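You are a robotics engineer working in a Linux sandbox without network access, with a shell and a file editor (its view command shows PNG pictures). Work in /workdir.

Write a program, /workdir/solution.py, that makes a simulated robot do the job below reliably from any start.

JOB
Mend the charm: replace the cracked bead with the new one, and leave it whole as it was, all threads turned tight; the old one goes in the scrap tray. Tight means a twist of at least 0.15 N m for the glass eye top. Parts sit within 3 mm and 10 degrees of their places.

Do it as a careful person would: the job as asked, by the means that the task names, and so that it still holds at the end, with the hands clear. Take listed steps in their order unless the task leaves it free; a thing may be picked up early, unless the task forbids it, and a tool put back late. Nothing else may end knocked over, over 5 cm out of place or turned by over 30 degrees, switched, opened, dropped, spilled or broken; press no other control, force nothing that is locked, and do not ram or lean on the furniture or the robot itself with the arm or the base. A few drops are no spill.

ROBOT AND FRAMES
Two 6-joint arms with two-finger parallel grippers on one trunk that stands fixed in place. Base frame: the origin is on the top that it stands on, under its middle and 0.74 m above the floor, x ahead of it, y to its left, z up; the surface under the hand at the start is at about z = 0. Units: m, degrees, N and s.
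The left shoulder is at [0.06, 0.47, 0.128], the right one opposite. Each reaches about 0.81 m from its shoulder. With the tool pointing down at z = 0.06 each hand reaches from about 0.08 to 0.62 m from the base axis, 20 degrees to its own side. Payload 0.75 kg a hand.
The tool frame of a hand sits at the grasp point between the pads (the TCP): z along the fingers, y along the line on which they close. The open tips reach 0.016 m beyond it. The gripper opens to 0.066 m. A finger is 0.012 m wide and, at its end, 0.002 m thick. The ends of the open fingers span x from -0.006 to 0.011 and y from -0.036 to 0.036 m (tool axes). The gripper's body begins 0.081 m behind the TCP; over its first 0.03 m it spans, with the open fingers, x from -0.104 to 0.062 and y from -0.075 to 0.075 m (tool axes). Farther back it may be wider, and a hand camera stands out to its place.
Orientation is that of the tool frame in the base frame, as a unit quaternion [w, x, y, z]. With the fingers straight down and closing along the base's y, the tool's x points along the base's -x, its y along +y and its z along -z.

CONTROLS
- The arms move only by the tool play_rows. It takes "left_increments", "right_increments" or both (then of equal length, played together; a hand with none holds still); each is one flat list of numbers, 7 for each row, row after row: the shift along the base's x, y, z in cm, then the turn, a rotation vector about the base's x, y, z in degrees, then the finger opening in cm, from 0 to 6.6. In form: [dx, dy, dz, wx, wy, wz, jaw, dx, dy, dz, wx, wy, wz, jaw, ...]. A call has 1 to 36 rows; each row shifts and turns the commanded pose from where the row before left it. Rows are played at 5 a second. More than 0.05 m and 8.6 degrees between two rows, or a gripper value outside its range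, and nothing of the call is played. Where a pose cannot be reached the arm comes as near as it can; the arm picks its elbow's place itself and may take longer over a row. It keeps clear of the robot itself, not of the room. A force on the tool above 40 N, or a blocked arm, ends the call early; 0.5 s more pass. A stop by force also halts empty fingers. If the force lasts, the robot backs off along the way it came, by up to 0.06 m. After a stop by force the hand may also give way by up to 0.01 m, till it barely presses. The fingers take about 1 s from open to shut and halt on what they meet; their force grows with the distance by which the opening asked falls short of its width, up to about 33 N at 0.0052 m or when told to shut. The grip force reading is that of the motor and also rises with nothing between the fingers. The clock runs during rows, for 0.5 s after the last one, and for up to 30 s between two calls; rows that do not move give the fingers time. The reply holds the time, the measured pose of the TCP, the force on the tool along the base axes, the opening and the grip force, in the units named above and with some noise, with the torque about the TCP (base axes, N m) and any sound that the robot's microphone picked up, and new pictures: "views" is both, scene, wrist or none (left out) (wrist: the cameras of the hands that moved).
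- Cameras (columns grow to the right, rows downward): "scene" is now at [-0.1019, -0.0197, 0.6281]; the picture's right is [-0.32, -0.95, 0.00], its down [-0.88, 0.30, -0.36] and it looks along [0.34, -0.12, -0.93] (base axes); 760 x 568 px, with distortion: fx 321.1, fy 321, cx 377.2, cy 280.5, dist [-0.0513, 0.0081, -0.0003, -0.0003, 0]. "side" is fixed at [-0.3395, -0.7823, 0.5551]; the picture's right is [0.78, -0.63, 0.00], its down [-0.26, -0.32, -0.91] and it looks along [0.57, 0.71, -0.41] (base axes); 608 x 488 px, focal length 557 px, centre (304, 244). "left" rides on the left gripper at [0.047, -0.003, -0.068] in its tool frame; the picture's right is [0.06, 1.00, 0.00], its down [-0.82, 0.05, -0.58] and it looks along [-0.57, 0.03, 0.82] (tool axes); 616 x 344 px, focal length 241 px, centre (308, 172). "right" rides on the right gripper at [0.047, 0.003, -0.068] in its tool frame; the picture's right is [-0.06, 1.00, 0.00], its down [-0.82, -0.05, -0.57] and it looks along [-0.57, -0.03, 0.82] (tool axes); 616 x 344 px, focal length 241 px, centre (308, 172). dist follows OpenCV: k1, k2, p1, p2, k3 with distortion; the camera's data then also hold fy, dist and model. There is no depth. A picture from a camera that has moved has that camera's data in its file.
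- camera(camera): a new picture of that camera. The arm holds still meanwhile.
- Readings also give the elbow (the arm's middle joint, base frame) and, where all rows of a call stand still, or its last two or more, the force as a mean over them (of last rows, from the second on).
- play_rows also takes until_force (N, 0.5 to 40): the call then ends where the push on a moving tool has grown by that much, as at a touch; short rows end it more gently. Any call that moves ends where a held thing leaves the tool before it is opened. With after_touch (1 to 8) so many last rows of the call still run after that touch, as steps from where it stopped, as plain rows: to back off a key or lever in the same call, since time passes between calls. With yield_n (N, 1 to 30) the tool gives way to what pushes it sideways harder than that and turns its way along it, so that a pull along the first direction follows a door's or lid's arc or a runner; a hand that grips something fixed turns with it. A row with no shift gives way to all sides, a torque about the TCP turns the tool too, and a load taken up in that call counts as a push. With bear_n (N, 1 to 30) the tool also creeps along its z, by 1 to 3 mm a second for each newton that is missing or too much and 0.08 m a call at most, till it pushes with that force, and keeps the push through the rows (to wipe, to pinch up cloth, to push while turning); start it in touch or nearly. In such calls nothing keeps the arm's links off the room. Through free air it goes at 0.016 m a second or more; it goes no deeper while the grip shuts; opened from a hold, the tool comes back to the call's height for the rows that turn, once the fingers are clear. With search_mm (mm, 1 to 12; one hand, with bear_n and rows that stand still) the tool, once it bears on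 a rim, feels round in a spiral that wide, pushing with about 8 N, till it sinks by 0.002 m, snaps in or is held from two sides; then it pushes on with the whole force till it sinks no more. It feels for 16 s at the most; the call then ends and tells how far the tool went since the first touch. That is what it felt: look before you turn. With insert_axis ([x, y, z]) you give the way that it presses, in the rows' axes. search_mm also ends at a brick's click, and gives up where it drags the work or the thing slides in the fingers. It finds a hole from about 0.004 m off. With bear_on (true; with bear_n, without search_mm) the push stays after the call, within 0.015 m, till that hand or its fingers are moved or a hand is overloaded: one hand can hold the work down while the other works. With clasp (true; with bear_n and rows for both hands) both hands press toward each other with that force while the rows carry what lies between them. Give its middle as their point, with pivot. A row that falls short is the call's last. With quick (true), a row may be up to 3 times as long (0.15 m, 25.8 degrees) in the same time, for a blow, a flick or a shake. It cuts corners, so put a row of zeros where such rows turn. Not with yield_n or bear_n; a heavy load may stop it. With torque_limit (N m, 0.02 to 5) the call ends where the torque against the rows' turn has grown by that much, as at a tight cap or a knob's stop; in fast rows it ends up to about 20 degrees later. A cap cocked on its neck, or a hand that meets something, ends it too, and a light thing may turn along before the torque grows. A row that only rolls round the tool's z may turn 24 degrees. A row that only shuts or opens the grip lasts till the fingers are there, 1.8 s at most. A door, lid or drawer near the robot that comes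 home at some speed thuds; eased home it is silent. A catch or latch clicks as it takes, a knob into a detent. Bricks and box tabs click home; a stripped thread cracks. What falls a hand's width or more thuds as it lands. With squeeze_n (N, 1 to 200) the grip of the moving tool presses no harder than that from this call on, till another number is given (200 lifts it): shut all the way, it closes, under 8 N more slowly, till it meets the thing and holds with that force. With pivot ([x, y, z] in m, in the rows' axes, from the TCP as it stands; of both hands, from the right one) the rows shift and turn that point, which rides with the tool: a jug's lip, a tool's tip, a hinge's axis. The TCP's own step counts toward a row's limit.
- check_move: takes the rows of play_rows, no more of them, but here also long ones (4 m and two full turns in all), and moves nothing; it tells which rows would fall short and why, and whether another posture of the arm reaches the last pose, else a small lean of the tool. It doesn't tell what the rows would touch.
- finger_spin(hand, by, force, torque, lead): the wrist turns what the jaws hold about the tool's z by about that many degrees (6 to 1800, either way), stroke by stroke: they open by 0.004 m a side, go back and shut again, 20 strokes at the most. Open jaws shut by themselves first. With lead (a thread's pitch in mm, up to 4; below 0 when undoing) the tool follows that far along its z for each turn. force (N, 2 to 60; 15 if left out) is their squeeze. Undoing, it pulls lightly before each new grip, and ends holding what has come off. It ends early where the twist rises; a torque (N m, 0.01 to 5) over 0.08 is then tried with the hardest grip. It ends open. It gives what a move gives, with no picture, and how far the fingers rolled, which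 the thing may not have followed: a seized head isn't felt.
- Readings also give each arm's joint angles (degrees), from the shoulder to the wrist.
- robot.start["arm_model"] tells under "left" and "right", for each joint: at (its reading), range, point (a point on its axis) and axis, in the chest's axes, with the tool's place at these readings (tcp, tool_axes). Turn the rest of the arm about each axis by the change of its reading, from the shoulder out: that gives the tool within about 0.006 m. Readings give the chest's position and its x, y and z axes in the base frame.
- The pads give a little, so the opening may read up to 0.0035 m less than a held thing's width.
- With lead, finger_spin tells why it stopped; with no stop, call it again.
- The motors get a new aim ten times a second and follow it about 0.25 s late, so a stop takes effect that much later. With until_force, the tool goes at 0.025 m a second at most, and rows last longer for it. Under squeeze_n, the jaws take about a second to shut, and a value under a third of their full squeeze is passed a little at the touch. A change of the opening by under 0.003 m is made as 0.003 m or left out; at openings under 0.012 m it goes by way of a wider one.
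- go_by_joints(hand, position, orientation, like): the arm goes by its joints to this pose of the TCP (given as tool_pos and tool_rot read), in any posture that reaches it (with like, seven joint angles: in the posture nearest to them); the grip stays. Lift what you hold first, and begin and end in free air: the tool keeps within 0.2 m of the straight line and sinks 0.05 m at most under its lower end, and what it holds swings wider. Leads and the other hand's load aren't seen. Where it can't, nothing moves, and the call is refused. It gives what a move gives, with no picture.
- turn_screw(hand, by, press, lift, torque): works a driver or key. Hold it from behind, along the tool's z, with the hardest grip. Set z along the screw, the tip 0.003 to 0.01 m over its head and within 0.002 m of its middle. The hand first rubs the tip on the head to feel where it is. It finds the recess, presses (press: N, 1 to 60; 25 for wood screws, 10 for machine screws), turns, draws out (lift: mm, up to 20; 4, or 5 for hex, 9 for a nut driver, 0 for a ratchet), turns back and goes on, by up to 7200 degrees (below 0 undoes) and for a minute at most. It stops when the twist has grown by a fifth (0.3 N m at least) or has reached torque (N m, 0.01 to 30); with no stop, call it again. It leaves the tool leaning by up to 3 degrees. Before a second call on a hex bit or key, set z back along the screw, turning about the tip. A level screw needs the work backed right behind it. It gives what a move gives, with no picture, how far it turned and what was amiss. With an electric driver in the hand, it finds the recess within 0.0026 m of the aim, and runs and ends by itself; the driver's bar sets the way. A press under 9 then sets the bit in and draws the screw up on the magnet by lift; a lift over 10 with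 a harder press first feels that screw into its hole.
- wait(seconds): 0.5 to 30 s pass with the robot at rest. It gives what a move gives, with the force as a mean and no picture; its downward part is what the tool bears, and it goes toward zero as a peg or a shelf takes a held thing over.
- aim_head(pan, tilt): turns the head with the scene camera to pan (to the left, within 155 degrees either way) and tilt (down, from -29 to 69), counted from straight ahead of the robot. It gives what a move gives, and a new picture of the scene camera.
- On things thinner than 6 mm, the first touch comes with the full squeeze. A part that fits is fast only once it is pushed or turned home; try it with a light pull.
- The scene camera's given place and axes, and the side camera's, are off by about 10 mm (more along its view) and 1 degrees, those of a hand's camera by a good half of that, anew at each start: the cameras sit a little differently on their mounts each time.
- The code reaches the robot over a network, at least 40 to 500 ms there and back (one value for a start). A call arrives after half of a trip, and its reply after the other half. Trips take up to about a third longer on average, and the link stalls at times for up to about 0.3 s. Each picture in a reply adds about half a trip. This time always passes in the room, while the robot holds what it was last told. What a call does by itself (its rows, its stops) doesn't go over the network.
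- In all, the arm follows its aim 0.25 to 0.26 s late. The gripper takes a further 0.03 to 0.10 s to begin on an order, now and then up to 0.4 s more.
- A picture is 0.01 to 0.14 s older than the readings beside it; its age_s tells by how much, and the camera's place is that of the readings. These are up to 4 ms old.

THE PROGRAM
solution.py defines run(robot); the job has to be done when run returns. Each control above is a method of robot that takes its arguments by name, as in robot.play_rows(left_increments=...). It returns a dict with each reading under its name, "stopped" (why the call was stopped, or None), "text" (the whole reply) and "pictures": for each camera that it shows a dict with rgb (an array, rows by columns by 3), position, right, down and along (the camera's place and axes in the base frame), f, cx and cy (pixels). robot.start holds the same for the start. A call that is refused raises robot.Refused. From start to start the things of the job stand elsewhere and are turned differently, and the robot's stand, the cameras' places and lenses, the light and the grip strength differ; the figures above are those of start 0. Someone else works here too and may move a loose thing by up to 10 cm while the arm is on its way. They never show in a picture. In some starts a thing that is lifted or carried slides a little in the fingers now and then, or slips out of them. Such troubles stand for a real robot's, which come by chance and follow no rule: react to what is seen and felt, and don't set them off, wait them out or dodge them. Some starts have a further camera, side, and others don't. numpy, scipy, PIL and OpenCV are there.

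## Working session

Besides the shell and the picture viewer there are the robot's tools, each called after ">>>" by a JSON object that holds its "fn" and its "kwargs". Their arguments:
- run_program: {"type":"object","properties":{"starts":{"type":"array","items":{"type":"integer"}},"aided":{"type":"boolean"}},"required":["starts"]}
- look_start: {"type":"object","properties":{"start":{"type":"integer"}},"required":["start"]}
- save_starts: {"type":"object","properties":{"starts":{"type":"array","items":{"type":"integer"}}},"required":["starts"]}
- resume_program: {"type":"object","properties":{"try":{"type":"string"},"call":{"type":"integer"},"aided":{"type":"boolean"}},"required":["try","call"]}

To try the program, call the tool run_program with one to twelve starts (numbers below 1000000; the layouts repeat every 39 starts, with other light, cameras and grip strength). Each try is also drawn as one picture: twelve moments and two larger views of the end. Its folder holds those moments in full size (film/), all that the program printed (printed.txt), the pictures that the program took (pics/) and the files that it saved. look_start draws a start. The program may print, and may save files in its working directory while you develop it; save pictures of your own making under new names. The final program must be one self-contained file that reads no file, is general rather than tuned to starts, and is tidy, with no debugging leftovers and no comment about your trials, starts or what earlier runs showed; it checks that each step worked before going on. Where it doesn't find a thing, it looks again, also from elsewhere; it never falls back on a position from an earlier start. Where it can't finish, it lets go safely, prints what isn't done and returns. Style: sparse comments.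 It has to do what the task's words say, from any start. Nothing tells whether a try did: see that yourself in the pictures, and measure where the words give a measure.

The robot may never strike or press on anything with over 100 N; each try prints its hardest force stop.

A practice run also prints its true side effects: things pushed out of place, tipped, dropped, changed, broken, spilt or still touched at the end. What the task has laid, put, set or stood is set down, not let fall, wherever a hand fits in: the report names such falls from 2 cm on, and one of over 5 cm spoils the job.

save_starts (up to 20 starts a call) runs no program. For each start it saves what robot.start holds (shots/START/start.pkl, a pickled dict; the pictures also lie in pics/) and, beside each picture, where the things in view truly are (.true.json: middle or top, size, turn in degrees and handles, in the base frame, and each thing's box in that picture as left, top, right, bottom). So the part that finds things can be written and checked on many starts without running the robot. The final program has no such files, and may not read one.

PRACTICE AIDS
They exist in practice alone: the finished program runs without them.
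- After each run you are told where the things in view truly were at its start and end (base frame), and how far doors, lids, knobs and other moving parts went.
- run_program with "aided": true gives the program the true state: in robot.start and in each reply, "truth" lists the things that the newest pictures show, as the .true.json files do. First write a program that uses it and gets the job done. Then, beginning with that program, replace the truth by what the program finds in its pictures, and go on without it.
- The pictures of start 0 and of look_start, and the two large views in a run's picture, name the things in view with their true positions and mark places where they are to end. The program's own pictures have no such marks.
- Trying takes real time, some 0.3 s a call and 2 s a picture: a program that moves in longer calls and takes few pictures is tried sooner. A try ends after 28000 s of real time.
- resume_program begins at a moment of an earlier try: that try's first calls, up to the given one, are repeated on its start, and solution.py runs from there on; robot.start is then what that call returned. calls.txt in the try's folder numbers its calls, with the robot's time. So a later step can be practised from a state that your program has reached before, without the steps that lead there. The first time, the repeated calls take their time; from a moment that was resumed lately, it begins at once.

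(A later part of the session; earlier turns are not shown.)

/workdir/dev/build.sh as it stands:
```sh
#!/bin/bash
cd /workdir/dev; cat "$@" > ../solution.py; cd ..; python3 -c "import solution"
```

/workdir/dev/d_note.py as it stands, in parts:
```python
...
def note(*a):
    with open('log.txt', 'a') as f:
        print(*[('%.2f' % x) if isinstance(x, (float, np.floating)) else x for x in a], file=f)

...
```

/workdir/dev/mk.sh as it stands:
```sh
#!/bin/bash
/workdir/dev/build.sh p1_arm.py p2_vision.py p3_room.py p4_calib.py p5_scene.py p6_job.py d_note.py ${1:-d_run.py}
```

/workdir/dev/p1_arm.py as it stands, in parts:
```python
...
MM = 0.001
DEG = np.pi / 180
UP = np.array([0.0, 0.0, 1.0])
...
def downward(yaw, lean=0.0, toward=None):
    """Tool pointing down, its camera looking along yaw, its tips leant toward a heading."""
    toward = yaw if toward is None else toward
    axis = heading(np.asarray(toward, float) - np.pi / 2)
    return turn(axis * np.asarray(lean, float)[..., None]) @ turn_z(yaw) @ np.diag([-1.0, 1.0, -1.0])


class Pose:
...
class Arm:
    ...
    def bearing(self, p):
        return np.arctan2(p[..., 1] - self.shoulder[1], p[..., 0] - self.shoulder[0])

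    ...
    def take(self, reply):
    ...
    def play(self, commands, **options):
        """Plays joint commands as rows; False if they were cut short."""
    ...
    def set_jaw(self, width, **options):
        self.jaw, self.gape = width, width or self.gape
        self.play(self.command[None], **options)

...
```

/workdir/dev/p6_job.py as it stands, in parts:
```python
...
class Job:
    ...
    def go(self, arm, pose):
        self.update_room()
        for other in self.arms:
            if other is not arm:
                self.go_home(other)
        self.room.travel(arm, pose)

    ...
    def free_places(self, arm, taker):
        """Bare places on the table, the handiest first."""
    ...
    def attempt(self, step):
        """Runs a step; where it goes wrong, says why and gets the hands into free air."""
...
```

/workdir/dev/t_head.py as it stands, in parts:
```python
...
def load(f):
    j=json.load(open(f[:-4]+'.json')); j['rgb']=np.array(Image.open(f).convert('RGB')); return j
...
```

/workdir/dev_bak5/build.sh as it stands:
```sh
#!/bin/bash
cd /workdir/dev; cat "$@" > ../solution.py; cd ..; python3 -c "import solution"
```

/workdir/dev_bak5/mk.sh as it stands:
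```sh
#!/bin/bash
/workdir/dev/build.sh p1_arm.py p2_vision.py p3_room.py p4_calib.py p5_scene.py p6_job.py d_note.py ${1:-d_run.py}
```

```bash
cd /workdir; sed -n 1,450p dev/p6_job.py
```

```text
# ---------------------------------------------------------------- the job

PITCH = 0.8 * MM
THREAD = 4.8 * MM
# How far past whole turns the top goes till it is tight.
WIND_UP = 35 * DEG
# The twist (N m) at which the top counts as seated, and the turn that is added then.
TWIST, FINISH = 0.2, 10 * DEG
# With this push the foot does not turn along on the table.
PRESS = 22
TRAY_FLOOR = 0.004
ROD_REACH = 0.535
MOST_STEPS, MOST_TROUBLES = 160, 30
PANS = (0, 50, -50, 140, -140)
YAWS = np.arange(0, 360, 10) * DEG
LEANS = np.array([0, 10, -10, 20, -20, 30, -30, 38, -38, 44, -44, 49, -49]) * DEG
# Where the charm's middle is in the tool's frame (mm), the hand's roll and its least lean (degrees).
CALIBRATION = [((-90, 0, 180), 0, 10), ((-50, 35, 160), 20, 0), ((-20, 0, 158), -60, 0),
               ((-20, 0, 158), 60, 0), ((-50, 0, 152), 0, 0)]


def tilt(axis):
    return angle_between(axis, UP)


def yaw_of(vector):
    return np.arctan2(vector[1], vector[0])


def tip_depth(R, opening):
    """How far below the TCP the fingertips reach."""
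    corners = np.vstack([(FINGER[0] + [0, opening / 2, 0]) * [1, side, 1] for side in (1, -1)])
    return -(R[..., 2, :] @ corners.T).min(-1)


class Job:
    def __init__(self, robot):
        self.robot = robot
        self.arms = [Arm(robot, side) for side in ("left", "right")]
        self.room = Room(self.arms)
        self.parts = self.cracked, self.new, self.spacer, self.carnelian, self.top = make_parts()
        self.rod = [self.cracked, self.spacer, self.carnelian, self.top]
        self.mended = [self.new, self.spacer, self.carnelian, self.top]
        self.new.where = "table"
        self.charm = self.tray = self.leaflet = self.table = None
        self.head_error = np.zeros(3)
        self.calibrated, self.decoys, self.failed = [], [], []
        self.anchor = self.seated = self.facing = None
        self.surveyed = self.tight = self.checked = False
        self.patience = 3

    # ---- moving

    def update_room(self):
        if self.charm:
            topped = self.top in self.rod or not (self.top.pose or self.top.where == "hand")
            self.room.put("foot", post(self.charm.p, 0.045, 0.02))
            self.room.put("charm", post(self.charm.p, 0.023 if topped else 0.017, 0.2 if topped else ROD_TOP * MM))
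        for part in self.parts:
            if part.where in ("table", "tray") and part.pose:
                self.room.put(part.name, part.pose(part.points[::4]))
            else:
                self.room.remove(part.name)

    def go(self, arm, pose):
        self.update_room()
        for other in self.arms:
            if other is not arm:
                self.go_home(other)
        self.room.travel(arm, pose)

    def go_home(self, arm):
        if norm(arm.pose.p - arm.home.p) > 0.03:
            self.update_room()
            self.room.travel(arm, arm.home)

    def rate(self, arm, p, R, rise, skip=(), opening=None):
        """The cost of tool poses that are reached from this far above or behind; infinite where they can't be."""
        self.update_room()
        ways = [0, UP * rise / 2, UP * rise, -R[:, :, 2] * min(rise, 0.05)]
        q = np.array([arm.solve(p + way, R) for way in ways])
        cost = np.where(arm.slack(q).min(0) > 3 * DEG, 0.1 * np.abs(q[0, :, 5]), np.inf)
        able = np.isfinite(cost)
        if able.any():
            def gap(skip):
                return np.min([self.room.clearance(arm, posture[able], skip, opening, load=False) for posture in q], 0)

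            low, room = gap((*skip, "table")), gap((*skip, "table", "board", "tray"))
            cost[able] += np.where((gap(skip) > -0.003) & (room > 0), 0, np.inf)
            cost[able] += 60 * np.maximum(0.025 - room, 0) + 100 * np.maximum(0.004 - low, 0)
        return cost

    def viewpoint(self, arm, target, spot, roll=0, lean=0):
        """A free tool pose that has the target at this spot (mm) of the tool's frame, or None."""
        self.update_room()
        for swing, farther in [(0, 1), (25, 1), (-25, 1), (0, 1.25), (25, 1.25), (-25, 1.25), (50, 1.25), (-50, 1.25)]:
            toward = arm.bearing(target) + swing * DEG
            for slant in [*range(lean, 51, 10), -15]:
                R = downward(toward - roll * DEG, slant * DEG, toward)
                pose = Pose(target - R @ spot * farther * MM, R)
                q = arm.solve(pose.p, pose.R)
                if arm.slack(q) > 3 * DEG and self.room.clearance(arm, q)[0] > 0.015:
                    return pose
        return None

    def nearest(self, place):
        return min(self.arms, key=lambda arm: arm.distance(place))

    # ---- looking

    def overview(self, pan=0):
        for arm in self.arms:
            self.go_home(arm)
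        view = Overview(self.robot.aim_head(pan=pan, tilt=69)["pictures"]["scene"])
        view.pose = view.pose @ Pose(self.head_error)
        return view

    def views(self):
        """Pictures of the table from ever other places."""
        for pan in PANS:
            yield self.overview(pan)
        for arm in self.arms:
            for ahead in (0.3, 0.15, -0.1):
                target = np.array([ahead, np.sign(arm.shoulder[1]) * 0.15, 0])
                pose = self.viewpoint(arm, target, (-60, 0, 320))
                if pose and not arm.held:
                    self.go(arm, pose)
                    yield arm.look()

    def survey(self):
        """Finds the charm, the tray and what stands in the way."""
        charm = tray = None
        for count, view in enumerate(self.views(), 1):
            if not self.leaflet:
                pose, score = view.leaflet()
                note("leaflet", pose.p, score)
                if score > 1.2:
                    self.leaflet = pose
                    self.room.put("leaflet", pose(LEAFLET))
            if self.leaflet:
                view.cover(self.leaflet(LEAFLET))
            if "board" not in self.room.solids:
                pose, score = view.slab("wood", BOARD)
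                note("board", pose.p, score)
                if score > 0.2:
                    self.room.put("board", pose(BOARD))
            tray = tray or self.see_tray(view)
            if not charm:
                pose, score = view.charm(self.rod)
                note("charm", pose.p, score)
                if score > 0.6:
                    charm = self.charm = pose
                    self.table = view
            if charm and tray and (self.leaflet or count >= len(PANS)):
                self.surveyed = True
                return
        raise Trouble("the tray is not to be seen" if charm else "the charm is not to be seen")

    def see_tray(self, view, near=None):
        pose, score = view.slab("red", TRAY, near)
        note("tray", pose.p / MM, yaw_of(pose.R[:, 0]) / DEG, score)
        if score > 0.5:
            self.tray = pose
            self.room.put("tray", pose(TRAY))
        return score > 0.5

    def calibrate_arm(self):
        """Calibrates the next arm, and with the first one the head's camera, on the charm."""
        arm = min((arm for arm in self.arms if arm not in self.calibrated), key=lambda arm: arm.distance(self.charm.p))
        shots = []
        for spot, roll, lean in CALIBRATION:
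            pose = self.viewpoint(arm, self.charm.p + 0.09 * UP, spot, roll, lean)
            if pose:
                self.go(arm, pose)
                shots.append((arm.picture(), arm.read.copy(), arm.opening))
        place = calibrate(arm, shots, stack(self.rod), self.charm.p, 0.004 if self.calibrated else 0.02) if shots else None
        if place is None:
            self.surveyed = False
            self.patience -= len(self.calibrated)
            if not self.patience:
                self.calibrated.append(arm)
            raise Trouble("the hand's camera does not find the charm")
        if not self.calibrated:
            self.head_error += (place - self.charm.p) @ self.table.pose.R
            self.charm, self.leaflet = Pose(place), None
            self.room.remove("board")
            self.survey()
            self.charm = Pose(place)
        self.calibrated.append(arm)

    def cover_others(self, view, part):
        spare = part.pose(part.points * 1.7) if part.pose else None
        if self.leaflet:
            view.cover(self.leaflet(PRINTED), spare)
        for _, points in stack(self.rod)[1:]:
            view.cover(self.charm(points), spare)
        for other in self.parts:
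            if other is not part and other.where in ("table", "tray") and other.pose:
                for _, points in other.pieces:
                    view.cover(other.pose(points * (1.5 if other.colour == part.colour else 1)), spare)

    def sightings(self, view, part, height=0.014):
        places = [place for place in view.spots(part, height)
                  if -0.35 < place[0] < 0.55 and abs(place[1]) < 0.5 and norm(place[:2]) > 0.05
                  and all(norm(place - decoy) > 0.03 for decoy in self.decoys)]
        return places if part.last is None else sorted(places, key=lambda place: norm(place - part.last) // 0.15)

    def find(self, part):
        """Looks for a part whose place is not known."""
        if part.last is not None and norm((part.last - self.charm.p)[:2]) < 0.05:
            view = self.look_at_charm()
            part.last = None
            if self.shows_on_rod(view, part):
                part.where = "rod"
                self.rod.append(part)
                return
        for view in self.views():
            self.cover_others(view, part)
            places = self.sightings(view, part)
            note("find", part.name, [place / MM for place in places])
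            if places:
                part.pose = part.standing(places[0])
                return
        self.decoys.clear()
        raise Trouble(f"the {part.name} is not to be seen")

    def look_at_charm(self):
        arm = self.nearest(self.charm.p)
        pose = self.viewpoint(arm, self.charm.p + 0.14 * UP, (0, 0, 100))
        if not pose:
            raise Trouble("there is no free view of the charm")
        self.go(arm, pose)
        view = arm.look()
        self.see_charm(view)
        return view

    def shows_on_rod(self, view, part):
        if part.flat:
            return self.fit_top(view)[1] > 0.5
        share = view.likeness(part.pieces, self.charm.shifted(part.seat * UP)).get(part.colour, 0)
        note("on rod?", part.name, share)
        return share > 0.3

    def see(self, view, part):
        """Notes the pose of a loose part, if the hand's picture shows it."""
        def rated(poses, reach, loose=False):
            for guess in poses:
                upright = tilt(guess.axis) < 5 * DEG and not loose
                guess = Pose(guess.p, align(guess.axis, UP) @ guess.R) if upright and not part.round else guess
                lean = 1e-4 if part.round else 0.02 if upright else 0.25
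                spread = (0.01, 0.01, 0.002 if upright and not part.round else 0.005, lean, lean, 0.25 if part.flat else 1e-4)
                pose, share = view.best_fit(part.details, [guess], reach, spread)
                evidence = view.evidence(part, pose)
                bottom = pose.p[2] - part.extent(pose.R, -UP)
                if evidence > 0.3 and share > 0.5 and -0.014 < bottom < 0.025:
                    odd = 0.15 * (not upright) + 0.15 * (norm(pose.p - part.pose.p) > 0.015) + 8 * max(-0.004 - bottom, 0)
                    yield share + 0.5 * evidence - odd * (not part.round), pose

        def best():
            return max(fits, key=lambda fit: fit[0])

        self.cover_others(view, part)
        fits = [(0, None), *rated([part.pose], 0), *rated([part.pose], 25)]
        for place in self.sightings(view, part, max(part.below, 0.012))[:4] if best()[0] < 1.1 else []:
            fits += rated(part.resting(place)[0], 20)
        for place in self.sightings(view, part)[:3] if best()[0] < 1.1 else []:
            fits += rated(view.turns(place) if part.flat else part.resting(place)[1], 0 if part.flat else 20, True)
        score, pose = best()
        note("  see", part.name, len(fits), score, *([pose.p / MM, pose.axis, tilt(pose.axis) / DEG] if pose else []), tr(self.robot.last, part.name))
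        if score > 0.8:
            part.pose = pose
        return score > 0.8

    def see_charm(self, view):
        pieces, upright = stack(self.rod), Pose(self.charm.p)
        for reach in (0, 12, 60):
            guess = view.shift_onto(pieces, upright, reach) if reach else upright
            pose, share = view.fit(pieces, Pose(np.r_[guess.p[:2], upright.p[2]]), (0.01, 0.01, 0.002, 0.01, 0.01, 1e-4))
            note("  charm", reach, pose.p / MM, pose.axis[:2] / DEG, share)
            if share > 0.6:
                if self.anchor is None or norm(pose.p - self.charm.p) > 0.015:
                    self.anchor = pose.p
                self.charm = pose
                return
        self.surveyed = False
        raise Trouble("the charm is not where it was")

    def see_held(self, arm, view):
        """Notes how the part sits in the fingers, and hides it in the picture."""
        part, guess = arm.held, view.tool @ arm.hold
        lean = 0.05 if part.flat else 1e-4
        pose, share = view.best_fit(part.details, [guess], 0, (0.003, 0.003, 0.003, lean, lean, lean))
        if share < 0.8:
            lean = 1e-4 if part.round else 0.2
            angles = np.array([0, 7, -7, 15, -15, 30, -30] if part.flat else [0] if part.round else [0, 15, -15]) * DEG
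            guesses = [Pose(guess.p, turn(view.tool.R[:, 1] * angle) @ guess.R) for angle in angles]
            slid, better = view.best_fit(part.details, guesses, 30, (0.005, 0.005, 0.005, lean, lean, lean))
            if better > share + 0.1:
                pose, share = slid, better
        bore = view.bore(pose.p) if part.round else None
        if bore is not None:
            pose = Pose(pose.p, align(pose.axis, bore * np.sign(bore @ pose.axis)) @ pose.R)
        elif part.round and tilt(-arm.hold.axis) < 15 * DEG:
            arm.regrip = True
        if share > 0.45:
            arm.hold = view.tool.inverse() @ pose
        note("  held", part.name, arm.hold.p / MM, arm.hold.axis[:2] / DEG, share, arm.opening / MM)
        for _, points in part.pieces:
            view.cover((view.tool @ arm.hold)(points))

    # ---- gripping and setting down

    def grasps(self, part, pose):
        """Tool axes that grip a part, and how unhandy the part then sits in the fingers."""
        if part.flat:
            lines = pose.R @ np.vstack([heading(np.array([0, 25, -25, 45, -45]) * DEG)[:, [0, 2, 1]], [0, 1, 0]]).T
            lines = lines.T[np.abs(lines[2]) < 0.6]
        elif part.round or abs(pose.axis[2]) > 0.9:
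            lines = heading(YAWS[YAWS < np.pi])
        else:
            lines = heading(yaw_of(pose.axis) + np.array([0, np.pi / 2]))
        lines = np.vstack([lines, -lines])
        down = unit(lines * lines[:, 2:] - UP)
        R = (np.stack([np.cross(lines, down), lines, down], -1)[:, None] @ turn_y(LEANS)).reshape(-1, 3, 3)
        skew = angle_between(-R[:, :, 2], pose.axis)
        across = np.abs(R[:, :, 1] @ pose.axis) + part.flat * np.abs(R[:, :, 1] @ pose.R[:, 1])
        if part is self.cracked:
            return R, tilt(-R[:, :, 2])
        return R, 4 * (skew if part.flat else np.minimum(skew, np.pi - skew)) + 3 * across

    def gripping(self, part, pose, R):
        """Where the TCP is to grip a part, with the fingertips clear of what it rests on."""
        p = pose.p - R @ part.grip
        floor = pose.p[2] - part.extent(pose.R, -UP)
        return p + np.maximum(floor + 0.002 + tip_depth(R, part.gape) - p[..., 2], 0)[..., None] * UP

    def choose_grasp(self, arm, part, pose, rise, skip):
        R, cost = self.grasps(part, pose)
        p = self.gripping(part, pose, R)
        sunk = max(part.extent(pose.R, -UP) - pose.p[2], 0)
        cost = cost + self.rate(arm, p + sunk * UP, R, rise, skip, part.gape)
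        for tried in self.failed:
            cost += 3 * (norm(p - tried.p) < 0.015) * (np.abs(R[:, :, 1] @ tried.R[:, 1]) > 0.93)
        best = cost.argmin()
        note("grasp", part.name, arm.side, cost[best], tilt(-R[best, :, 2]) / DEG)
        if not np.isfinite(cost[best]):
            raise Trouble(f"the {part.name} can't be gripped where it is")
        return R[best]

    def grip(self, arm, part, pose):
        arm.set_jaw(0.0)
        note("grip", part.name, arm.opening / MM, arm.force)
        line = arm.pose.R[:, 1]
        if abs(arm.opening + 0.002 - part.extent(pose.R, line) - part.extent(pose.R, -line)) > 0.005:
            self.failed.append(arm.pose)
            raise Trouble(f"the fingers have missed the {part.name}")
        arm.take_hold(part, pose)
        arm.hold.p[1] = 0
        if arm.hold.axis[2] > 0 and not part.flat:
            arm.hold = arm.hold @ Pose([0, 0, 0], turn_y(np.pi))

    def placings(self, arm):
        """Tool axes for putting the held part down, upright or else askew, and their cost."""
        part, level = arm.held, downward(0.0)
        righting = turn_vector(align(level @ arm.hold.axis, UP))
        options = [(turn(righting) @ level, 0), (arm.taken, 6)]
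        for rest in np.array([15, 30, 45, 60] if part.round else [] if part.flat else [15]) * DEG:
            options.append((turn(righting * max(1 - rest / max(norm(righting), 1e-6), 0)) @ level, 1 + 3 * rest))
        if part is self.cracked:
            options = [(downward(0.0, lean), abs(lean)) for lean in LEANS]
        return (np.vstack([turn_z(YAWS) @ R for R, _ in options]), np.repeat([cost for _, cost in options], len(YAWS)))

    def resting_at(self, arm, place, R):
        """Where the TCP is when the held part, or else a fingertip, touches down at a place."""
        middle = R @ arm.hold.p
        depth = np.maximum(arm.held.extent(R @ arm.hold.R, -UP) - middle[..., 2], tip_depth(R, arm.opening))
        return place - middle * [1, 1, 0] + depth[..., None] * UP

    def choose_placing(self, arm, place, rise, skip=()):
        R, cost = self.placings(arm)
        p = self.resting_at(arm, place, R)
        cost = cost + self.rate(arm, p, R, rise, skip, arm.opening + 0.012)
        return Pose(p[cost.argmin()], R[cost.argmin()]), cost.min()

    def set_down(self, arm, height, where):
        """Lowers the held part till it rests, with the TCP at about this height, and lets go."""
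        part = arm.held
        reached = arm.lower(height - 0.018, height + 0.007, 1.5 * MM, 4)
        note("set down", part.name, reached, (arm.pose.p[2] - height) / MM, arm.force)
        if arm.pose.p[2] > height + 0.009:
            self.failed.append(arm.pose)
            raise Trouble(f"something is in the way of the {part.name}")
        arm.bear(0)
        part.where, part.pose, arm.held = where, arm.pose @ arm.hold, None
        arm.set_jaw(arm.opening + (0.008 if where == "tray" else 0.018))

    def free_places(self, arm, taker):
        """Bare places on the table, the handiest first."""
        self.update_room()
        places = grid(np.arange(-0.15, 0.4, 0.015), np.arange(-0.42, 0.43, 0.015))
        gap = self.room.gap(places + 0.01 * UP, ("table",))
        far = np.maximum(arm.distance(places), taker.distance(places))
        cost = (norm(places - self.charm.p) + 5 * np.maximum(0.07 - gap, 0) + 4 * np.maximum(far - 0.5, 0)
                + 2 * np.maximum(0.25 - arm.distance(places), 0) + 3 * np.maximum(places[:, 0] - 0.3, 0)
                + 0.2 * ~self.table.bare(places, 0.04))
        if taker is arm:
            cost += 2 * np.maximum(0.12 - np.abs(places[:, 1]), 0)
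        for tried in self.failed:
            cost += norm((places - tried.p)[:, :2]) < 0.05
        usable = (gap > 0.035) & (far < 0.6) & self.table.bare(places, 0.022)
        return places[usable][np.argsort(cost[usable])]

    def park(self, arm):
        """Stands the held part on the table, where the arm that needs it next can take it."""
        part, options = arm.held, []
        for rank, place in enumerate(self.free_places(arm, self.nearest(self.destination(part)))[:150:5]):
            goal, cost = self.choose_placing(arm, place, 0.05)
            options.append((cost + 0.02 * rank, goal, place))
            if cost < 0.4:
                break
        cost, goal, place = min(options, key=lambda option: option[0], default=(np.inf, None, None))
        note("park", part.name, arm.side, goal and goal.p / MM, goal and tilt(-goal.axis) / DEG, cost)
        if not np.isfinite(cost):
            raise Trouble(f"there is no free place for the {part.name}")
        self.go(arm, goal.shifted(0.04 * UP))
        self.see_held(arm, arm.look())
        goal, cost = self.choose_placing(arm, place, 0.04)
        if not np.isfinite(cost):
            raise Trouble(f"the {part.name} has turned in the fingers")
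        if norm(turn_vector(goal.R.T @ arm.pose.R)) > 2 * DEG:
            self.go(arm, goal.shifted(0.04 * UP))
        self.set_down(arm, goal.p[2], "table")
        part.pose.p[2] = part.extent(part.pose.R, -UP)
        arm.withdraw(-0.05 * arm.pose.axis)
        if not self.see(arm.look(), part):
            part.lose(place)

    def scrap(self, arm):
        """Lays the cracked bead in the tray."""
        self.go(arm, self.viewpoint(arm, self.tray.p, (-35, 0, 130)) or self.over_tray(arm).shifted(0.09 * UP))
        for _ in range(3):
            before, view = self.tray.p, arm.look()
            self.see_held(arm, view)
            if not self.see_tray(view, before):
                self.surveyed = False
                break
            goal = self.over_tray(arm)
            self.go(arm, goal.shifted(0.06 * UP))
```

```bash
cd /workdir; sed -n 450,890p dev/p6_job.py
```

```text
            self.go(arm, goal.shifted(0.06 * UP))
            if norm(self.tray.p - before) < 0.015:
                self.set_down(arm, goal.p[2], "tray")
                arm.withdraw(0.07 * UP)
                self.see_scrap(arm.look())
                return
        raise Trouble("the tray is not where it was")

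    def see_scrap(self, view):
        if not (self.see(view, self.cracked) and self.in_tray(self.cracked.pose.p)):
            self.cracked.lose(self.tray.p)
            raise Trouble("the cracked bead is not to be seen in the tray")

    def over_tray(self, arm):
        goal, cost = self.choose_placing(arm, self.tray.p + TRAY_FLOOR * UP, 0.07, ("tray",))
        if not np.isfinite(cost):
            raise Trouble("the tray is out of reach")
        return goal

    def in_tray(self, place):
        return np.all(np.abs(self.tray.inverse()(place)[:2]) < TRAY.max(0)[:2] - 0.005)

    def find_bore(self, arm, bead):
        """Looks at a bead from several sides till its bore shows."""
        missed = 0
        for roll, lean in [(0, 0), (90, 0), (-90, 0), (165, 0), (0, 30), (45, 10), (-45, 10), (135, 0), (-135, 0)]:
            pose = self.viewpoint(arm, bead.pose.p, (-5, 0, 70), roll, lean)
            if pose:
                self.go(arm, pose)
                view = arm.look()
                missed = 0 if self.see(view, bead) else missed + 1
                if missed > 1:
                    return False
                bore = None if missed else view.bore(bead.pose.p)
                note("bore", roll, lean, None if bore is None else (bore, tilt(bore) / DEG))
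                if bore is not None:
                    bead.pose = Pose(bead.pose.p, align(UP, bore) if tilt(bore) > 18 * DEG else None)
                    return True
        bead.pose = Pose(bead.pose.p, turn_z(arm.bearing(bead.pose.p)) @ turn([90 * DEG, 0, 0]))
        return True

    def inspect(self, arm, part):
        """Looks at a loose part from above."""
        guess = part.pose.p
        for height, roll in ((120, 0), (200, 0), (150, 90), (150, -90)):
            pose = self.viewpoint(arm, guess, (-10, 0, height), roll)
            if pose:
                self.go(arm, pose)
                if self.see(arm.look(), part):
                    return
        self.decoys.append(guess)
        part.pose = None
        raise Trouble(f"the {part.name} is not where it was")

    def destination(self, part):
        return self.tray.p if part is self.cracked else self.charm.p

    def arm_for(self, part, place):
        """The arm that is to take a part: one that can also deliver it, if there is one."""
        def stretch(arm):
            return max(arm.distance(place) - (part.where == "table") * 0.03, arm.distance(self.destination(part)))

        arm = min(self.arms, key=stretch)
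        return arm if stretch(arm) < ROD_REACH and arm.distance(place) < 0.565 else self.nearest(place)

    def pick(self, part):
        """Takes a part from the table."""
        arm = self.arm_for(part, part.pose.p)
        if arm.jaw != part.gape:
            arm.set_jaw(part.gape)
        self.inspect(arm, part)
        if part is self.cracked and self.in_tray(part.pose.p):
            part.where = "tray"
            return
        if part is self.new and not self.find_bore(arm, part):
            raise Trouble(f"the {part.name} is not where it was")
        skip = (part.name, "tray") if self.in_tray(part.pose.p) else (part.name,)
        R, cracks = self.choose_grasp(arm, part, part.pose, 0.05, skip), []

        def goal(needed):
            before, view = part.pose, arm.look()
            if (not self.see(view, part) and needed) or norm(part.pose.p - before.p) > 0.008:
                raise Trouble(f"the {part.name} has moved")
            if part.round:
                part.pose = Pose(part.pose.p, before.R)
                cracks.append(view.cracks(part.pose.p))
            return Pose(self.gripping(part, part.pose, R), R)

        self.go(arm, Pose(self.gripping(part, part.pose, R) - 0.05 * R[:, 2], R))
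        grasp = goal(True)
        if not arm.slide(grasp, 5 * MM, until_force=20):
            self.failed.append(grasp)
            raise Trouble(f"something is in the way at the {part.name}")
        arm.settle(goal(False), 0.8 * MM, 2)
        if part.round:
            self.tell_beads(part, cracks)
        self.grip(arm, part, part.pose)
        arm.withdraw(0.05 * UP)
        self.see_held(arm, arm.look())

    def tell_beads(self, bead, cracks):
        """Makes sure that a teal bead is the one it is taken for."""
        other = self.new if bead is self.cracked else self.cracked
        note("cracks", bead.name, np.array(cracks) * 100)
        if other.where != "rod" and (max(cracks) < 0.007 if bead is self.cracked else min(cracks) > 0.02):
            other.where, other.pose = "table", bead.pose
            bead.lose(None)
            raise Trouble(f"this is the {other.name}")

    # ---- the rod

    def take_off(self, part):
        """Draws the uppermost bead off the rod."""
        arm = self.arm_for(part, self.charm.p)
        arm.set_jaw(part.gape)
        rise = ROD_TOP * MM + 0.035 - part.seat - part.grip[2]
        R = self.choose_grasp(arm, part, Pose(self.charm(part.seat * UP)), rise, ("charm",))

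        def goal():
            return Pose(self.charm(part.seat * UP) - R @ part.grip, R)

        self.approach(arm, lambda: goal().shifted(rise * UP))
        if not arm.slide(goal(), 5 * MM, until_force=20):
            raise Trouble(f"something is in the way at the {part.name}")
        self.see_charm(arm.look())
        arm.settle(goal(), 0.8 * MM, 2)
        self.grip(arm, part, Pose(self.charm(part.seat * UP)))
        self.rod.remove(part)
        self.draw_off(arm)

    def draw_off(self, arm):
        part = arm.held
        arm.slide(arm.pose.shifted((ROD_TOP * MM + 0.02 + part.below - part.seat) * UP), 4 * MM)
        view = arm.look()
        self.see_held(arm, view)
        self.see_charm(view)

    def approach(self, arm, goal):
        """Goes to a pose above the charm, which may have been moved meanwhile."""
        for _ in range(4):
            before = self.charm.p
            self.go(arm, goal())
            view = arm.look()
            if arm.held:
                self.see_held(arm, view)
            self.see_charm(view)
            if norm(self.charm.p - before) < 0.008:
                return
        raise Trouble("the charm keeps moving")

    def over_rod(self, arm, seat):
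        """Tool axes that hold the part upright on the rod; the top so that it ends up facing as it did."""
        part, level = arm.held, downward(0.0)
        R = align(level @ arm.hold.axis, UP) @ level
        R = turn_z(self.facing + WIND_UP - yaw_of(R @ arm.hold.R[:, 0]) + YAWS) @ R
        rise = ROD_TOP * MM + part.below + 0.025 - seat
        cost = self.rate(arm, self.charm(seat * UP) - R @ arm.hold.p, R, rise, ("charm",), arm.opening + 0.012)
        if not np.isfinite(cost.min()):
            arm.regrip = True
            raise Trouble("the rod is out of reach")
        return R[np.argmin(cost + part.flat * (8 * np.abs(np.sin(YAWS)) - 0.09 * np.cos(YAWS)))]

    def thread(self, arm):
        """Sets the held part on the rod."""
        part = arm.held
        over = ROD_TOP * MM + part.below
        seat = part.seat + (THREAD if part.flat else 0)
        axes = self.over_rod(arm, seat)

        def goal(height):
            R = align(axes @ arm.hold.axis, UP) @ axes
            return Pose(self.charm(ROD_TOP * MM * UP) + (height - ROD_TOP * MM) * UP - R @ arm.hold.p, R)

        self.approach(arm, lambda: goal(over + 0.025))
        for aside in [0 * UP, *(2 * MM * axes[:, k] * side for k in (0, 1) for side in (1, -1))]:
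            for attempt in range(6):
                if arm.regrip or tilt(-arm.hold.axis) > 20 * DEG:
                    raise Trouble(f"the {part.name} has turned in the fingers")
                view = arm.arrive(goal(over + 0.006).shifted(aside))
                self.see_held(arm, view)
                self.see_charm(view)
                miss = goal(over + 0.006).p + aside - arm.pose.p
                note("  miss", miss / MM, rel(arm.reply, part.name))
                if norm(miss[:2]) < (0.6 + 0.1 * attempt) * MM:
                    break
            arm.lower(goal(max(over - 0.013, seat - 0.004)).p[2], goal(over + 0.002).p[2])
            note("lowered", (arm.pose.p - goal(over).p) / MM, arm.force)
            if arm.pose.p[2] < goal(over - (0.0025 if part.flat else 0.006)).p[2]:
                break
            arm.slide(arm.pose.shifted(0.01 * UP))
        else:
            arm.regrip = True
            raise Trouble(f"the {part.name} does not go on the rod")
        if part.flat:
            arm.held, part.where, part.pose = None, "rod", arm.pose @ arm.hold
            self.rod.append(part)
            note("placed", yaw_of(part.pose.R[:, 0]) / DEG, self.facing / DEG, arm.q[5] / DEG, rel(arm.reply, part.name))
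            self.turn_top(arm, max(98 * DEG, min(arm.q[5] + 60 * DEG, 165 * DEG)), 10)
            return
        self.set_down(arm, goal(seat).p[2], "rod")
        self.rod.append(part)
        arm.slide(arm.pose.shifted((ROD_TOP * MM + 0.035 - part.seat - part.grip[2]) * UP), 6 * MM)
        view = arm.look()
        self.see_charm(view)
        note(rel(arm.reply, part.name))
        if not self.shows_on_rod(view, part):
            self.lose_from_rod(part)

    def lose_from_rod(self, part):
        self.rod.remove(part)
        part.lose(self.charm.p)
        self.tight = False
        raise Trouble(f"the {part.name} is not to be seen on the rod")

    # ---- the top

    def fit_top(self, view):
        """The likeliest pose of the top on the rod, and the share of its outline that fits."""
        def turned(rise, yaw):
            return self.charm @ Pose((top.seat + np.clip(rise, 0, THREAD)) * UP, turn_z(yaw))

        def blueness(pose):
            return np.sum(view.colours["blue"][view.regions(top.details, pose)[0]["blue"]] - 0.15)

        top, guesses = self.top, []
        last = yaw_of(top.pose.R[:, 0]) if top.pose else 0
        for rise in [(top.pose.p - self.charm.p)[2] - top.seat] if top.pose else [0, THREAD]:
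            pose = max((turned(rise, last + off * DEG) for off in range(-90, 90, 6)), key=blueness)
            guesses += [turned(rise, last)] + [Pose(pose.p, turn_z(off * DEG) @ pose.R) for off in (0, 10, -10)]
        return view.best_fit(top.details, guesses, 0, (0.002, 0.002, 0.002, 0.01, 0.01, 0.2))

    def see_top(self, view):
        """Notes the poses of the charm and its top, and gives the top's height over its seat."""
        self.see_charm(view)
        self.top.pose, share = self.fit_top(view)
        note("  top", ((self.top.pose.p - self.charm.p)[2] - self.top.seat) / MM, yaw_of(self.top.pose.R[:, 0]) / DEG, share)
        if share < 0.4:
            self.lose_from_rod(self.top)
        return (self.top.pose.p - self.charm.p)[2] - self.top.seat

    def top_grasp(self, arm, roll):
        """The tool pose that grips the top by its rim, with the wrist rolled about so far."""
        bearing = arm.bearing(self.charm.p)
        now = bearing - yaw_of(self.top.pose.R[:, 1]) if self.top.pose else roll
        R = downward(bearing - (now - roll + np.pi / 2) % np.pi + np.pi / 2 - roll)
        place = self.top.pose.p if self.top.pose else self.charm(self.top.seat * UP)
        return Pose(place - R @ self.top.grip, R)

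    def reach_top(self, arm, roll):
        arm.set_jaw(self.top.gape)
        self.top.pose = None
        self.approach(arm, lambda: self.top_grasp(arm, 0).shifted(0.05 * UP))
        self.see_top(arm.look())
        self.go(arm, self.top_grasp(arm, roll).shifted(0.05 * UP))
        self.see_top(arm.look())
        if not arm.slide(self.top_grasp(arm, roll), 5 * MM, until_force=20):
            raise Trouble("something is in the way at the top")

    def grip_top(self, arm, roll):
        """Closes the fingers on the top's rim; gives its height over its seat."""
        rise = self.see_top(arm.look())
        back = (self.anchor - self.charm.p) * [1, 1, 0]
        arm.settle(self.top_grasp(arm, roll).shifted(unit(back) * min(0.2 * norm(back), 1.5 * MM)), 0.8 * MM, 2)
        arm.set_jaw(0.0)
        if abs(arm.opening + 0.002 - self.top.width) > 0.004:
            raise Trouble("the fingers have missed the top")
        if self.seated is None:
            self.seated, self.facing = rise, yaw_of(self.top.pose.R[:, 0])
        return rise - self.seated

    def turn_top(self, arm, roll, press, **options):
        """Turns the gripped top while pressing on it; True where the twist ended the turn."""
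        arm.bear(press)
        before = arm.pose
        f = arm.force
        twisted = not arm.roll_to(roll, **options) and "torque" in arm.stopped
        note("  turned", twisted, arm.q[5] / DEG, f, arm.force, arm.torque * 100, rel(arm.reply, self.top.name))
        self.top.pose = Pose(self.top.pose.p, arm.pose.R @ before.R.T @ self.top.pose.R)
        arm.bear(0)
        return twisted

    def unscrew(self):
        arm, rises = self.nearest(self.charm.p), []
        self.reach_top(arm, 82 * DEG)
        for stroke in range(24):
            rises.append(self.grip_top(arm, 82 * DEG))
            if not stroke and rises[0] > THREAD - PITCH and self.top_is_free(arm):
                return
            seated = rises[-1] < THREAD / 2
            stuck = seated and stroke > 2 and rises[-1] - rises[-4] < PITCH / 2
            self.turn_top(arm, -98 * DEG, PRESS + 5 if stuck else PRESS if seated and not stroke else 10)
            undone = rises[0] + (stroke + 1) * PITCH / 2
            if undone > THREAD + PITCH / 4 and rises[-1] > THREAD - 2 * PITCH:
                if self.top_is_free(arm):
                    return
                rises[0] -= PITCH / 2
            arm.set_jaw(0.056)
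            arm.roll_to(82 * DEG)
        raise Trouble("the top does not come off")

    def top_is_free(self, arm):
        """Lifts the top a little and sees whether the charm stays down."""
        top, start, charm = self.top, arm.pose, self.charm
        arm.take_hold(top, top.pose)
        self.rod.remove(top)
        arm.slide(start.shifted(0.012 * UP), 3 * MM)
        view = arm.look()
        self.see_held(arm, view)
        fits = [view.fit(stack(self.rod), charm.shifted(lift * UP), (0.01, 0.01, 0.002, 0.02, 0.02, 1e-4)) for lift in (0, 0.009)]
        lift = max(fits, key=lambda fit: fit[1])[0].p[2] - charm.p[2]
        note("lift", lift / MM, [fit[1] for fit in fits], arm.force, rel(arm.reply, top.name))
        if lift < 0.004:
            arm.slide(start.shifted(0.03 * UP), 5 * MM)
            return True
        arm.held, top.where = None, "rod"
        self.rod.append(top)
        arm.slide(start, 2 * MM)
        return False

    def tighten(self):
        """The top is tight where the twist stops it on its seat, facing as it did or as at the stop before."""
        arm = next((arm for arm in self.arms if arm.jaw == 0), self.nearest(self.charm.p))
        if arm.jaw == 0:
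            arm.set_jaw(0.056)
            arm.roll_to(-82 * DEG)
        else:
            self.reach_top(arm, -82 * DEG)
        stops = [self.facing + FINISH]
        for stroke in range(22):
            press, step = (PRESS, 6) if self.grip_top(arm, -82 * DEG) < 2 * PITCH or stroke > 8 else (14, 20)
            if self.turn_top(arm, 98 * DEG, press, step=step * DEG, torque_limit=TWIST):
                rise = self.see_top(arm.look()) - self.seated
                stops.append(yaw_of(self.top.pose.R[:, 0]))
                note("seat", rise / MM, np.array(stops) / DEG)
                self.tight = rise < 2 * PITCH and abs(np.sin(stops[-1] - stops[-2])) < np.sin(13 * DEG)
            if self.tight:
                self.turn_top(arm, arm.q[5] + FINISH, PRESS, step=3 * DEG)
            arm.set_jaw(0.056)
            if self.tight or len(stops) > 4:
                break
            arm.roll_to(-82 * DEG)
        arm.withdraw(0.06 * UP)
        if not self.tight:
            print("The top does not run down its thread; it is set on anew.")
            self.unscrew()

    # ---- the order of work

    def can_thread(self, arm):
        return (self.cracked.where == "tray" and arm.held is self.mended[len(self.rod)]
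                and tilt(-arm.hold.axis) < 15 * DEG and not arm.regrip
                and (arm.distance(self.charm.p) < ROD_REACH or arm is self.nearest(self.charm.p)))

    def advance(self):
        """Does the next step, whatever state things are in."""
        arm = next((arm for arm in self.arms if arm.held), None)
        lost = next((part for part in self.parts if part.where == "table" and not part.pose), None)
        if not self.surveyed:
            self.survey()
        elif len(self.calibrated) < 2:
            self.calibrate_arm()
        elif arm and arm.held is self.cracked and (arm.distance(self.tray.p) < 0.56 or arm is self.nearest(self.tray.p)):
            self.scrap(arm)
        elif arm:
            self.thread(arm) if self.can_thread(arm) else self.park(arm)
        elif lost:
            self.find(lost)
        elif self.rod != self.mended[:len(self.rod)]:
            self.unscrew() if self.rod[-1] is self.top else self.take_off(self.rod[-1])
        elif self.cracked.where != "tray":
            self.pick(self.cracked)
        elif self.rod != self.mended:
            self.pick(self.mended[len(self.rod)])
        elif not self.tight:
            self.tighten()
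        else:
            self.check()

    def check(self):
        """Looks whether all is in its place, and takes the hands away."""
        self.see_top(self.look_at_charm())
        arm = self.nearest(self.tray.p)
        pose = self.viewpoint(arm, self.tray.p, (-10, 0, 150))
        if pose:
            self.go(arm, pose)
            view = arm.look()
            self.see_tray(view, self.tray.p)
            self.see_scrap(view)
        for arm in self.arms:
            self.go_home(arm)
        self.checked = True

    def back_off(self):
        """Gets both hands straight up into free air."""
        for arm in self.arms:
            if not arm.held and arm.jaw == 0:
                arm.set_jaw(arm.gape)
            pose = arm.pose
            if pose.p[2] < 0.22:
                at_rod = self.room.gap(pose.p, [name for name in self.room.solids if name != "charm"]) < 0.03
                clear = 0.22 if self.top in self.rod or arm.held is self.top else 0.195
                arm.withdraw(max(clear - pose.p[2], 0) * UP if at_rod else -0.05 * pose.axis)
            arm.get_in_step()

    def start(self):
        for arm in self.arms:
            arm.get_in_step()
            arm.sweep(arm.solve(np.r_[arm.pose.p[:2], arm.home.p[2]], arm.pose.R))
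            arm.sweep(arm.solve(arm.home.p, arm.home.R))

    def leave(self):
        """Sets down what is held and takes the hands away."""
        for arm in self.arms:
            if arm.held:
                self.park(arm)
        for arm in self.arms:
            self.go_home(arm)

    def undone(self):
        items = [f"the {part.name} is not on the rod" for part in self.mended if part not in self.rod]
        items += ["the cracked bead is not in the tray"] * (self.cracked.where != "tray")
        items += ["the top is not tightened"] * (not self.tight)
        return "; ".join(items) or "the last look is missing"

    def attempt(self, step):
        """Runs a step; where it goes wrong, says why and gets the hands into free air."""
        for action in (step, self.back_off, self.back_off):
            try:
                action()
                return action is step
            except Exception as trouble:
                print(f"Trouble: {trouble}.")
                note("TROUBLE", trouble, "at call", self.robot.n, "" if isinstance(trouble, Trouble) else traceback.format_exc())
        return False
```

```bash
cd /workdir/dev; cat t_lie.py x_drop.py d_note.py d_run.py t_common.py st.py looks.py; tail -40 ../runs/027_start39/log.txt
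```

```text
from t_common import *
from st import state
import types,time
np.set_printoptions(precision=2,suppress=True,linewidth=200)
run=sys.argv[1]; job=state(f'/workdir/runs/{run}/state_{sys.argv[2]}.pkl'); job.robot=types.SimpleNamespace(last={})
S.note=lambda *a:print('     ',*a)
top=job.top; p0=top.pose; ims=[]
for L in looks(run):
    if int(sys.argv[2])<L['n']<=int(sys.argv[3]):
        arm,v=mkview(run,L); top.pose=p0; print(L['n'])
        job.cover_others(v,top)
        for place in job.sightings(v,top)[:2]:
            for g in v.turns(place)[:12]:
                pose,share=v.best_fit(top.details,[g],0,(0.01,0.01,0.005,0.25,0.25,0.25))
                print('   ',g.axis,g.R[:,1],'->',pose.p/MM,pose.axis,'%.2f ev %.2f'%(share,v.evidence(top,pose)))
        ims.append(np.dstack([v.colours['blue']*255,v.colours['brass']*255,v.hidden*120]).astype(np.uint8))
sheet(ims,2)
import json
conf=json.load(open('/workdir/dev/conf.json'))
arm=next(a for a in job.arms if a.held)
job.go(arm,Pose(np.array(conf['at']),downward(arm.bearing(np.array(conf['at']))+conf.get('yaw',0)*DEG,conf.get('lean',0)*DEG)))
def drop():
    arm.jaw=0.066; arm.play(arm.command[None]); arm.take(robot.wait(seconds=2)); arm.set_jaw(0.0)
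job.attempt(drop)


import pickle, time
np.set_printoptions(suppress=True, linewidth=200, precision=1)
def note(*a):
    with open('log.txt', 'a') as f:
        print(*[('%.2f' % x) if isinstance(x, (float, np.floating)) else x for x in a], file=f)

def truth(r, n):
    t = r.get('truth') or []; t = t['things'] if isinstance(t, dict) else t
    f = [x for x in t if x['name'] == n and 'centre' in x]
    return f[0] if f else None

def tr(r, n):
    t = truth(r, n)
    return (t['centre'], t['yaw'], t['tilt']) if t else None

def draw(view, items, name, k=2):
    im = cv2.resize(view.image.astype(np.uint8), None, fx=k, fy=k, interpolation=cv2.INTER_CUBIC)
    for pieces, pose in items:
        spots, _ = view.contour(pieces, pose)
        for a in view.project(spots):
            cv2.circle(im, tuple(np.round(((a + 0.5) * k - 0.5) * 8).astype(int)), 6, (0, 255, 0), -1, shift=3)
    cv2.imwrite(name, im[..., ::-1])

def rel(r, n):
    a, b = truth(r, n), truth(r, 'charm foot')
    if not a or not b: return ''
    return 'TRUE rel %s tilt %.1f yaw %.0f | foot z %.1f tilt %.1f yaw %.0f' % ((np.array(a['centre']) - b['centre']) / MM + [0, 0, 73.5], a['tilt'], a['yaw'], b['centre'][2] / MM - 73.5, b['tilt'], b['yaw'])

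class Counted:
    def __init__(self, robot, n=0):
        self.__dict__.update(r=robot, n=n, clock=0, last=robot.start)
    def __getattr__(self, k):
        v = getattr(self.r, k)
        if not callable(v) or k == 'Refused': return v
        def f(**a):
            out = v(**a)
            self.n += 1; self.last = out; self.clock = out.get('clock', self.clock)
            extra = [l for l in out['text'].split('\n') if 'sound' in l.lower() or 'hear' in l.lower()]
            if out['stopped'] or extra: note('   !! call', self.n, k, out['stopped'], extra)
            return out
        return f
    def __reduce__(self):
        return (int, (self.n,))

LOOKS = []
_look = Arm.look
def look(self):
    v = _look(self)
    LOOKS.append(dict(n=getattr(self.robot, 'n', 0), side=self.side, q=self.q, cam=(self.camera.p, self.camera.R), opening=self.opening, truth=self.reply.get('truth'), held=self.held and self.held.name,
                      pic=dict(self.reply['pictures'][self.side], rgb=cv2.imencode('.png', self.reply['pictures'][self.side]['rgb'])[1])))
    pickle.dump(LOOKS[-1], open('looks.pkl', 'ab'))
    return v
Arm.look = look


import os, traceback, json
def run(robot):
    import sys, types
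    sys.modules[Job.__module__] = types.SimpleNamespace(**globals()); sys.modules[Job.__module__].__name__ = Job.__module__
    conf = json.load(open('/workdir/dev/conf.json'))
    if conf.get('state'):
        job = pickle.load(open(conf['state'], 'rb'))
        robot = job.robot = Counted(robot, job.robot)
        for a in job.arms: a.robot = robot
        for p, n in zip(job.parts, make_parts()):
            for k, v in n.__dict__.items():
                if k not in ('where', 'pose', 'last') or not hasattr(p, k): setattr(p, k, v)
        for k, v in Job(types.SimpleNamespace(start=pickle.load(open('/workdir/shots/0/start.pkl', 'rb')))).__dict__.items():
            if not hasattr(job, k): setattr(job, k, v)
        if conf.get('exec'): exec(open(conf['exec']).read(), dict(globals(), job=job, robot=robot))
    else:
        robot = Counted(robot)
        job = Job(robot)
        job.start()
    troubles = 0
    for step in range(conf.get('steps', 80)):
        if job.checked: break
        note('== call', robot.n, 'clock', robot.clock, [(p.name[:4], p.where) for p in job.parts if p.where != 'rod'])
        try: pickle.dump(job, open('state_%d.pkl' % robot.n, 'wb'))
        except Exception as e: print('no pickle', e)
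        troubles += not job.attempt(job.advance)
        if troubles > conf.get('troubles', 0): break
    if not job.checked and conf.get('leave'):
        for _ in range(4):
            if job.attempt(job.leave): break
        print(job.undone())
    print('END checked', job.checked, 'troubles', troubles, 'clock', robot.clock, 'calls', robot.n)
from looks import *
import re,functools
@functools.lru_cache(None)
def offset(run,side=None):
    log=open(f'/workdir/runs/{run}/log.txt').read()
    m=re.search(r'  charm \d+ \[\s*(\S+)\s+(\S+)\s+(\S+)\s*\]',log)
    L=[L for L in looks(run) if truthof(L,'charm foot')][0]
    return np.r_[np.array([float(m.group(1)),float(m.group(2))])*MM-truthof(L,'charm foot')['centre'][:2],0.001]
def truthof(L,n):
    t=L['truth'] or []; t=t['things'] if isinstance(t,dict) else t
    f=[x for x in t if x['name']==n and 'centre' in x]
    return f[0] if f else None
import sys,pickle,types; sys.path.insert(0,'/workdir')
import solution as S
from solution import *
class U(pickle.Unpickler):
    def find_class(self,m,n):
        return getattr(S,n) if m in('<run_path>','__main__') else super().find_class(m,n)
def state(f): return U(open(f,'rb')).load()
S.note=print
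import sys,pickle; sys.path.insert(0,'/workdir')
import solution as S
from solution import *
def looks(run):
    out=[]
    with open(f'/workdir/runs/{run}/looks.pkl','rb') as f:
        while True:
            try: out.append(pickle.load(f))
            except EOFError: return out
def mkview(run,L):
    class F: pass
    r=F(); r.start=pickle.load(open('/workdir/shots/%d/start.pkl'%(int(run.split('start')[1])%39 if int(run.split('start')[1])>39 else int(run.split('start')[1])),'rb'))
    arm=Arm(r,L['side']); arm.camera=Pose(*L['cam'])
    pic=dict(L['pic'],rgb=cv2.imdecode(L['pic']['rgb'],1))
    return arm,arm.view(pic,L['q'],L['opening'])
def sheet(ims,cols,name='/tmp/m.png'):
    ims=list(ims); 
    while len(ims)%cols: ims.append(ims[0]*0)
    cv2.imwrite(name,np.vstack([np.hstack(ims[i:i+cols]) for i in range(0,len(ims),cols)])[...,::-1])
if __name__=='__main__':
    ims=[]
    for a in sys.argv[2:]:
        run,rng=a.split(':'); lo,hi=map(int,(rng+'-'+rng).split('-')[:2])
        for L in looks(run):
            if lo<=L['n']<=hi:
                im=cv2.imdecode(L['pic']['rgb'],1); cv2.putText(im,f"{run[4:]} {L['n']} {L['side']}",(5,15),0,0.5,(255,0,0),1); ims.append(im)
    sheet(ims,int(sys.argv[1])); print(len(ims))
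   spot glass eye top [242.4 140.8  14. ] -1.19
  see glass eye top 2 0.69 [241.9 141.9  17.1] [ 0.4  0.2 -0.9] 152.28 ([0.24, 0.139, 0.015], 161.0, 78)
   spot glass eye top [238.4 148.4  37. ] -1.12
   spot glass eye top [239.9 143.6  14. ] -0.84
  see glass eye top 12 1.08 [246.2 147.6  39.2] [-0.  0.  1.] 0.33 ([0.24, 0.139, 0.015], 161.0, 78)
grasp glass eye top left 4.10 30.00
   spot glass eye top [228.2 150.9  37. ] -0.33
   spot glass eye top [251.7 148.3  14. ] -0.73
  see glass eye top 1 0 ([0.24, 0.139, 0.015], 161.0, 78)
TROUBLE the glass eye top has moved at call 422 
== call 423 clock 731.40 [('crac', 'tray'), ('glas', 'table')]
   spot glass eye top [235.9 155.8  37. ] -1.59
   spot glass eye top [242.4 141.1  14. ] -1.17
  see glass eye top 1 0 ([0.24, 0.139, 0.015], 161.0, 78)
   spot glass eye top [238.9 148.3  37. ] -1.14
   spot glass eye top [240.4 143.6  14. ] -0.81
  see glass eye top 6 1.03 [246.7 147.4  39.2] [-0. -0.  1.] 0.14 ([0.24, 0.139, 0.015], 161.0, 78)
grasp glass eye top left 4.07 30.00
   spot glass eye top [228.1 151.   37. ] -0.34
   spot glass eye top [251.6 148.6  14. ] -0.62
  see glass eye top 1 0 ([0.24, 0.139, 0.015], 161.0, 78)
TROUBLE the glass eye top has moved at call 429 
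== call 430 clock 747.20 [('crac', 'tray'), ('glas', 'table')]
   spot glass eye top [235.5 155.   37. ] -1.55
   spot glass eye top [242.  140.6  14. ] -1.13
  see glass eye top 1 0 ([0.24, 0.139, 0.015], 161.0, 78)
   spot glass eye top [239.1 148.7  37. ] -1.14
   spot glass eye top [240.5 143.9  14. ] -0.76
  see glass eye top 7 1.03 [246.8 148.3  38.1] [ 0. -0.  1.] 0.31 ([0.24, 0.139, 0.015], 161.0, 78)
grasp glass eye top left inf 0.01
TROUBLE the glass eye top can't be gripped where it is at call 434 
== call 434 clock 754.30 [('crac', 'tray'), ('glas', 'table')]
   spot glass eye top [235.9 155.3  37. ] -1.46
   spot glass eye top [242. 141.  14.] -1.14
  see glass eye top 1 0 ([0.24, 0.139, 0.015], 161.0, 78)
   spot glass eye top [239.1 148.7  37. ] -1.11
   spot glass eye top [240.6 144.   14. ] -0.83
  see glass eye top 7 1.04 [246.9 147.6  38.2] [-0.  0.  1.] 0.09 ([0.24, 0.139, 0.015], 161.0, 78)
grasp glass eye top left inf 0.00
TROUBLE the glass eye top can't be gripped where it is at call 438 
```

```bash
cd /workdir/dev; cat > x_drop.py <<'E'
import json
conf=json.load(open('/workdir/dev/conf.json'))
arm=next(a for a in job.arms if a.held)
pl=job.free_places(arm,arm)[:400]
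gap=job.room.gap(pl+0.01*UP,('table',))
at=pl[np.argmax(np.minimum(gap,0.09)-1e-5*np.arange(len(pl)))]+conf['z']*UP
note('DROP at',at/MM)
job.go(arm,Pose(at,downward(arm.bearing(at)+conf.get('yaw',0)*DEG,conf.get('lean',0)*DEG)))
def drop():
    arm.jaw=0.066; arm.play(arm.command[None]); arm.take(robot.wait(seconds=2)); arm.set_jaw(0.0)
job.attempt(drop)
E
echo '{"troubles": 3, "steps": 5, "state": "/workdir/runs/023_start47/state_383.pkl", "exec": "/workdir/dev/x_drop.py", "z": 0.10, "lean": 15, "yaw": 30}' > conf.json; ./mk.sh
```

```text
(no output)
```

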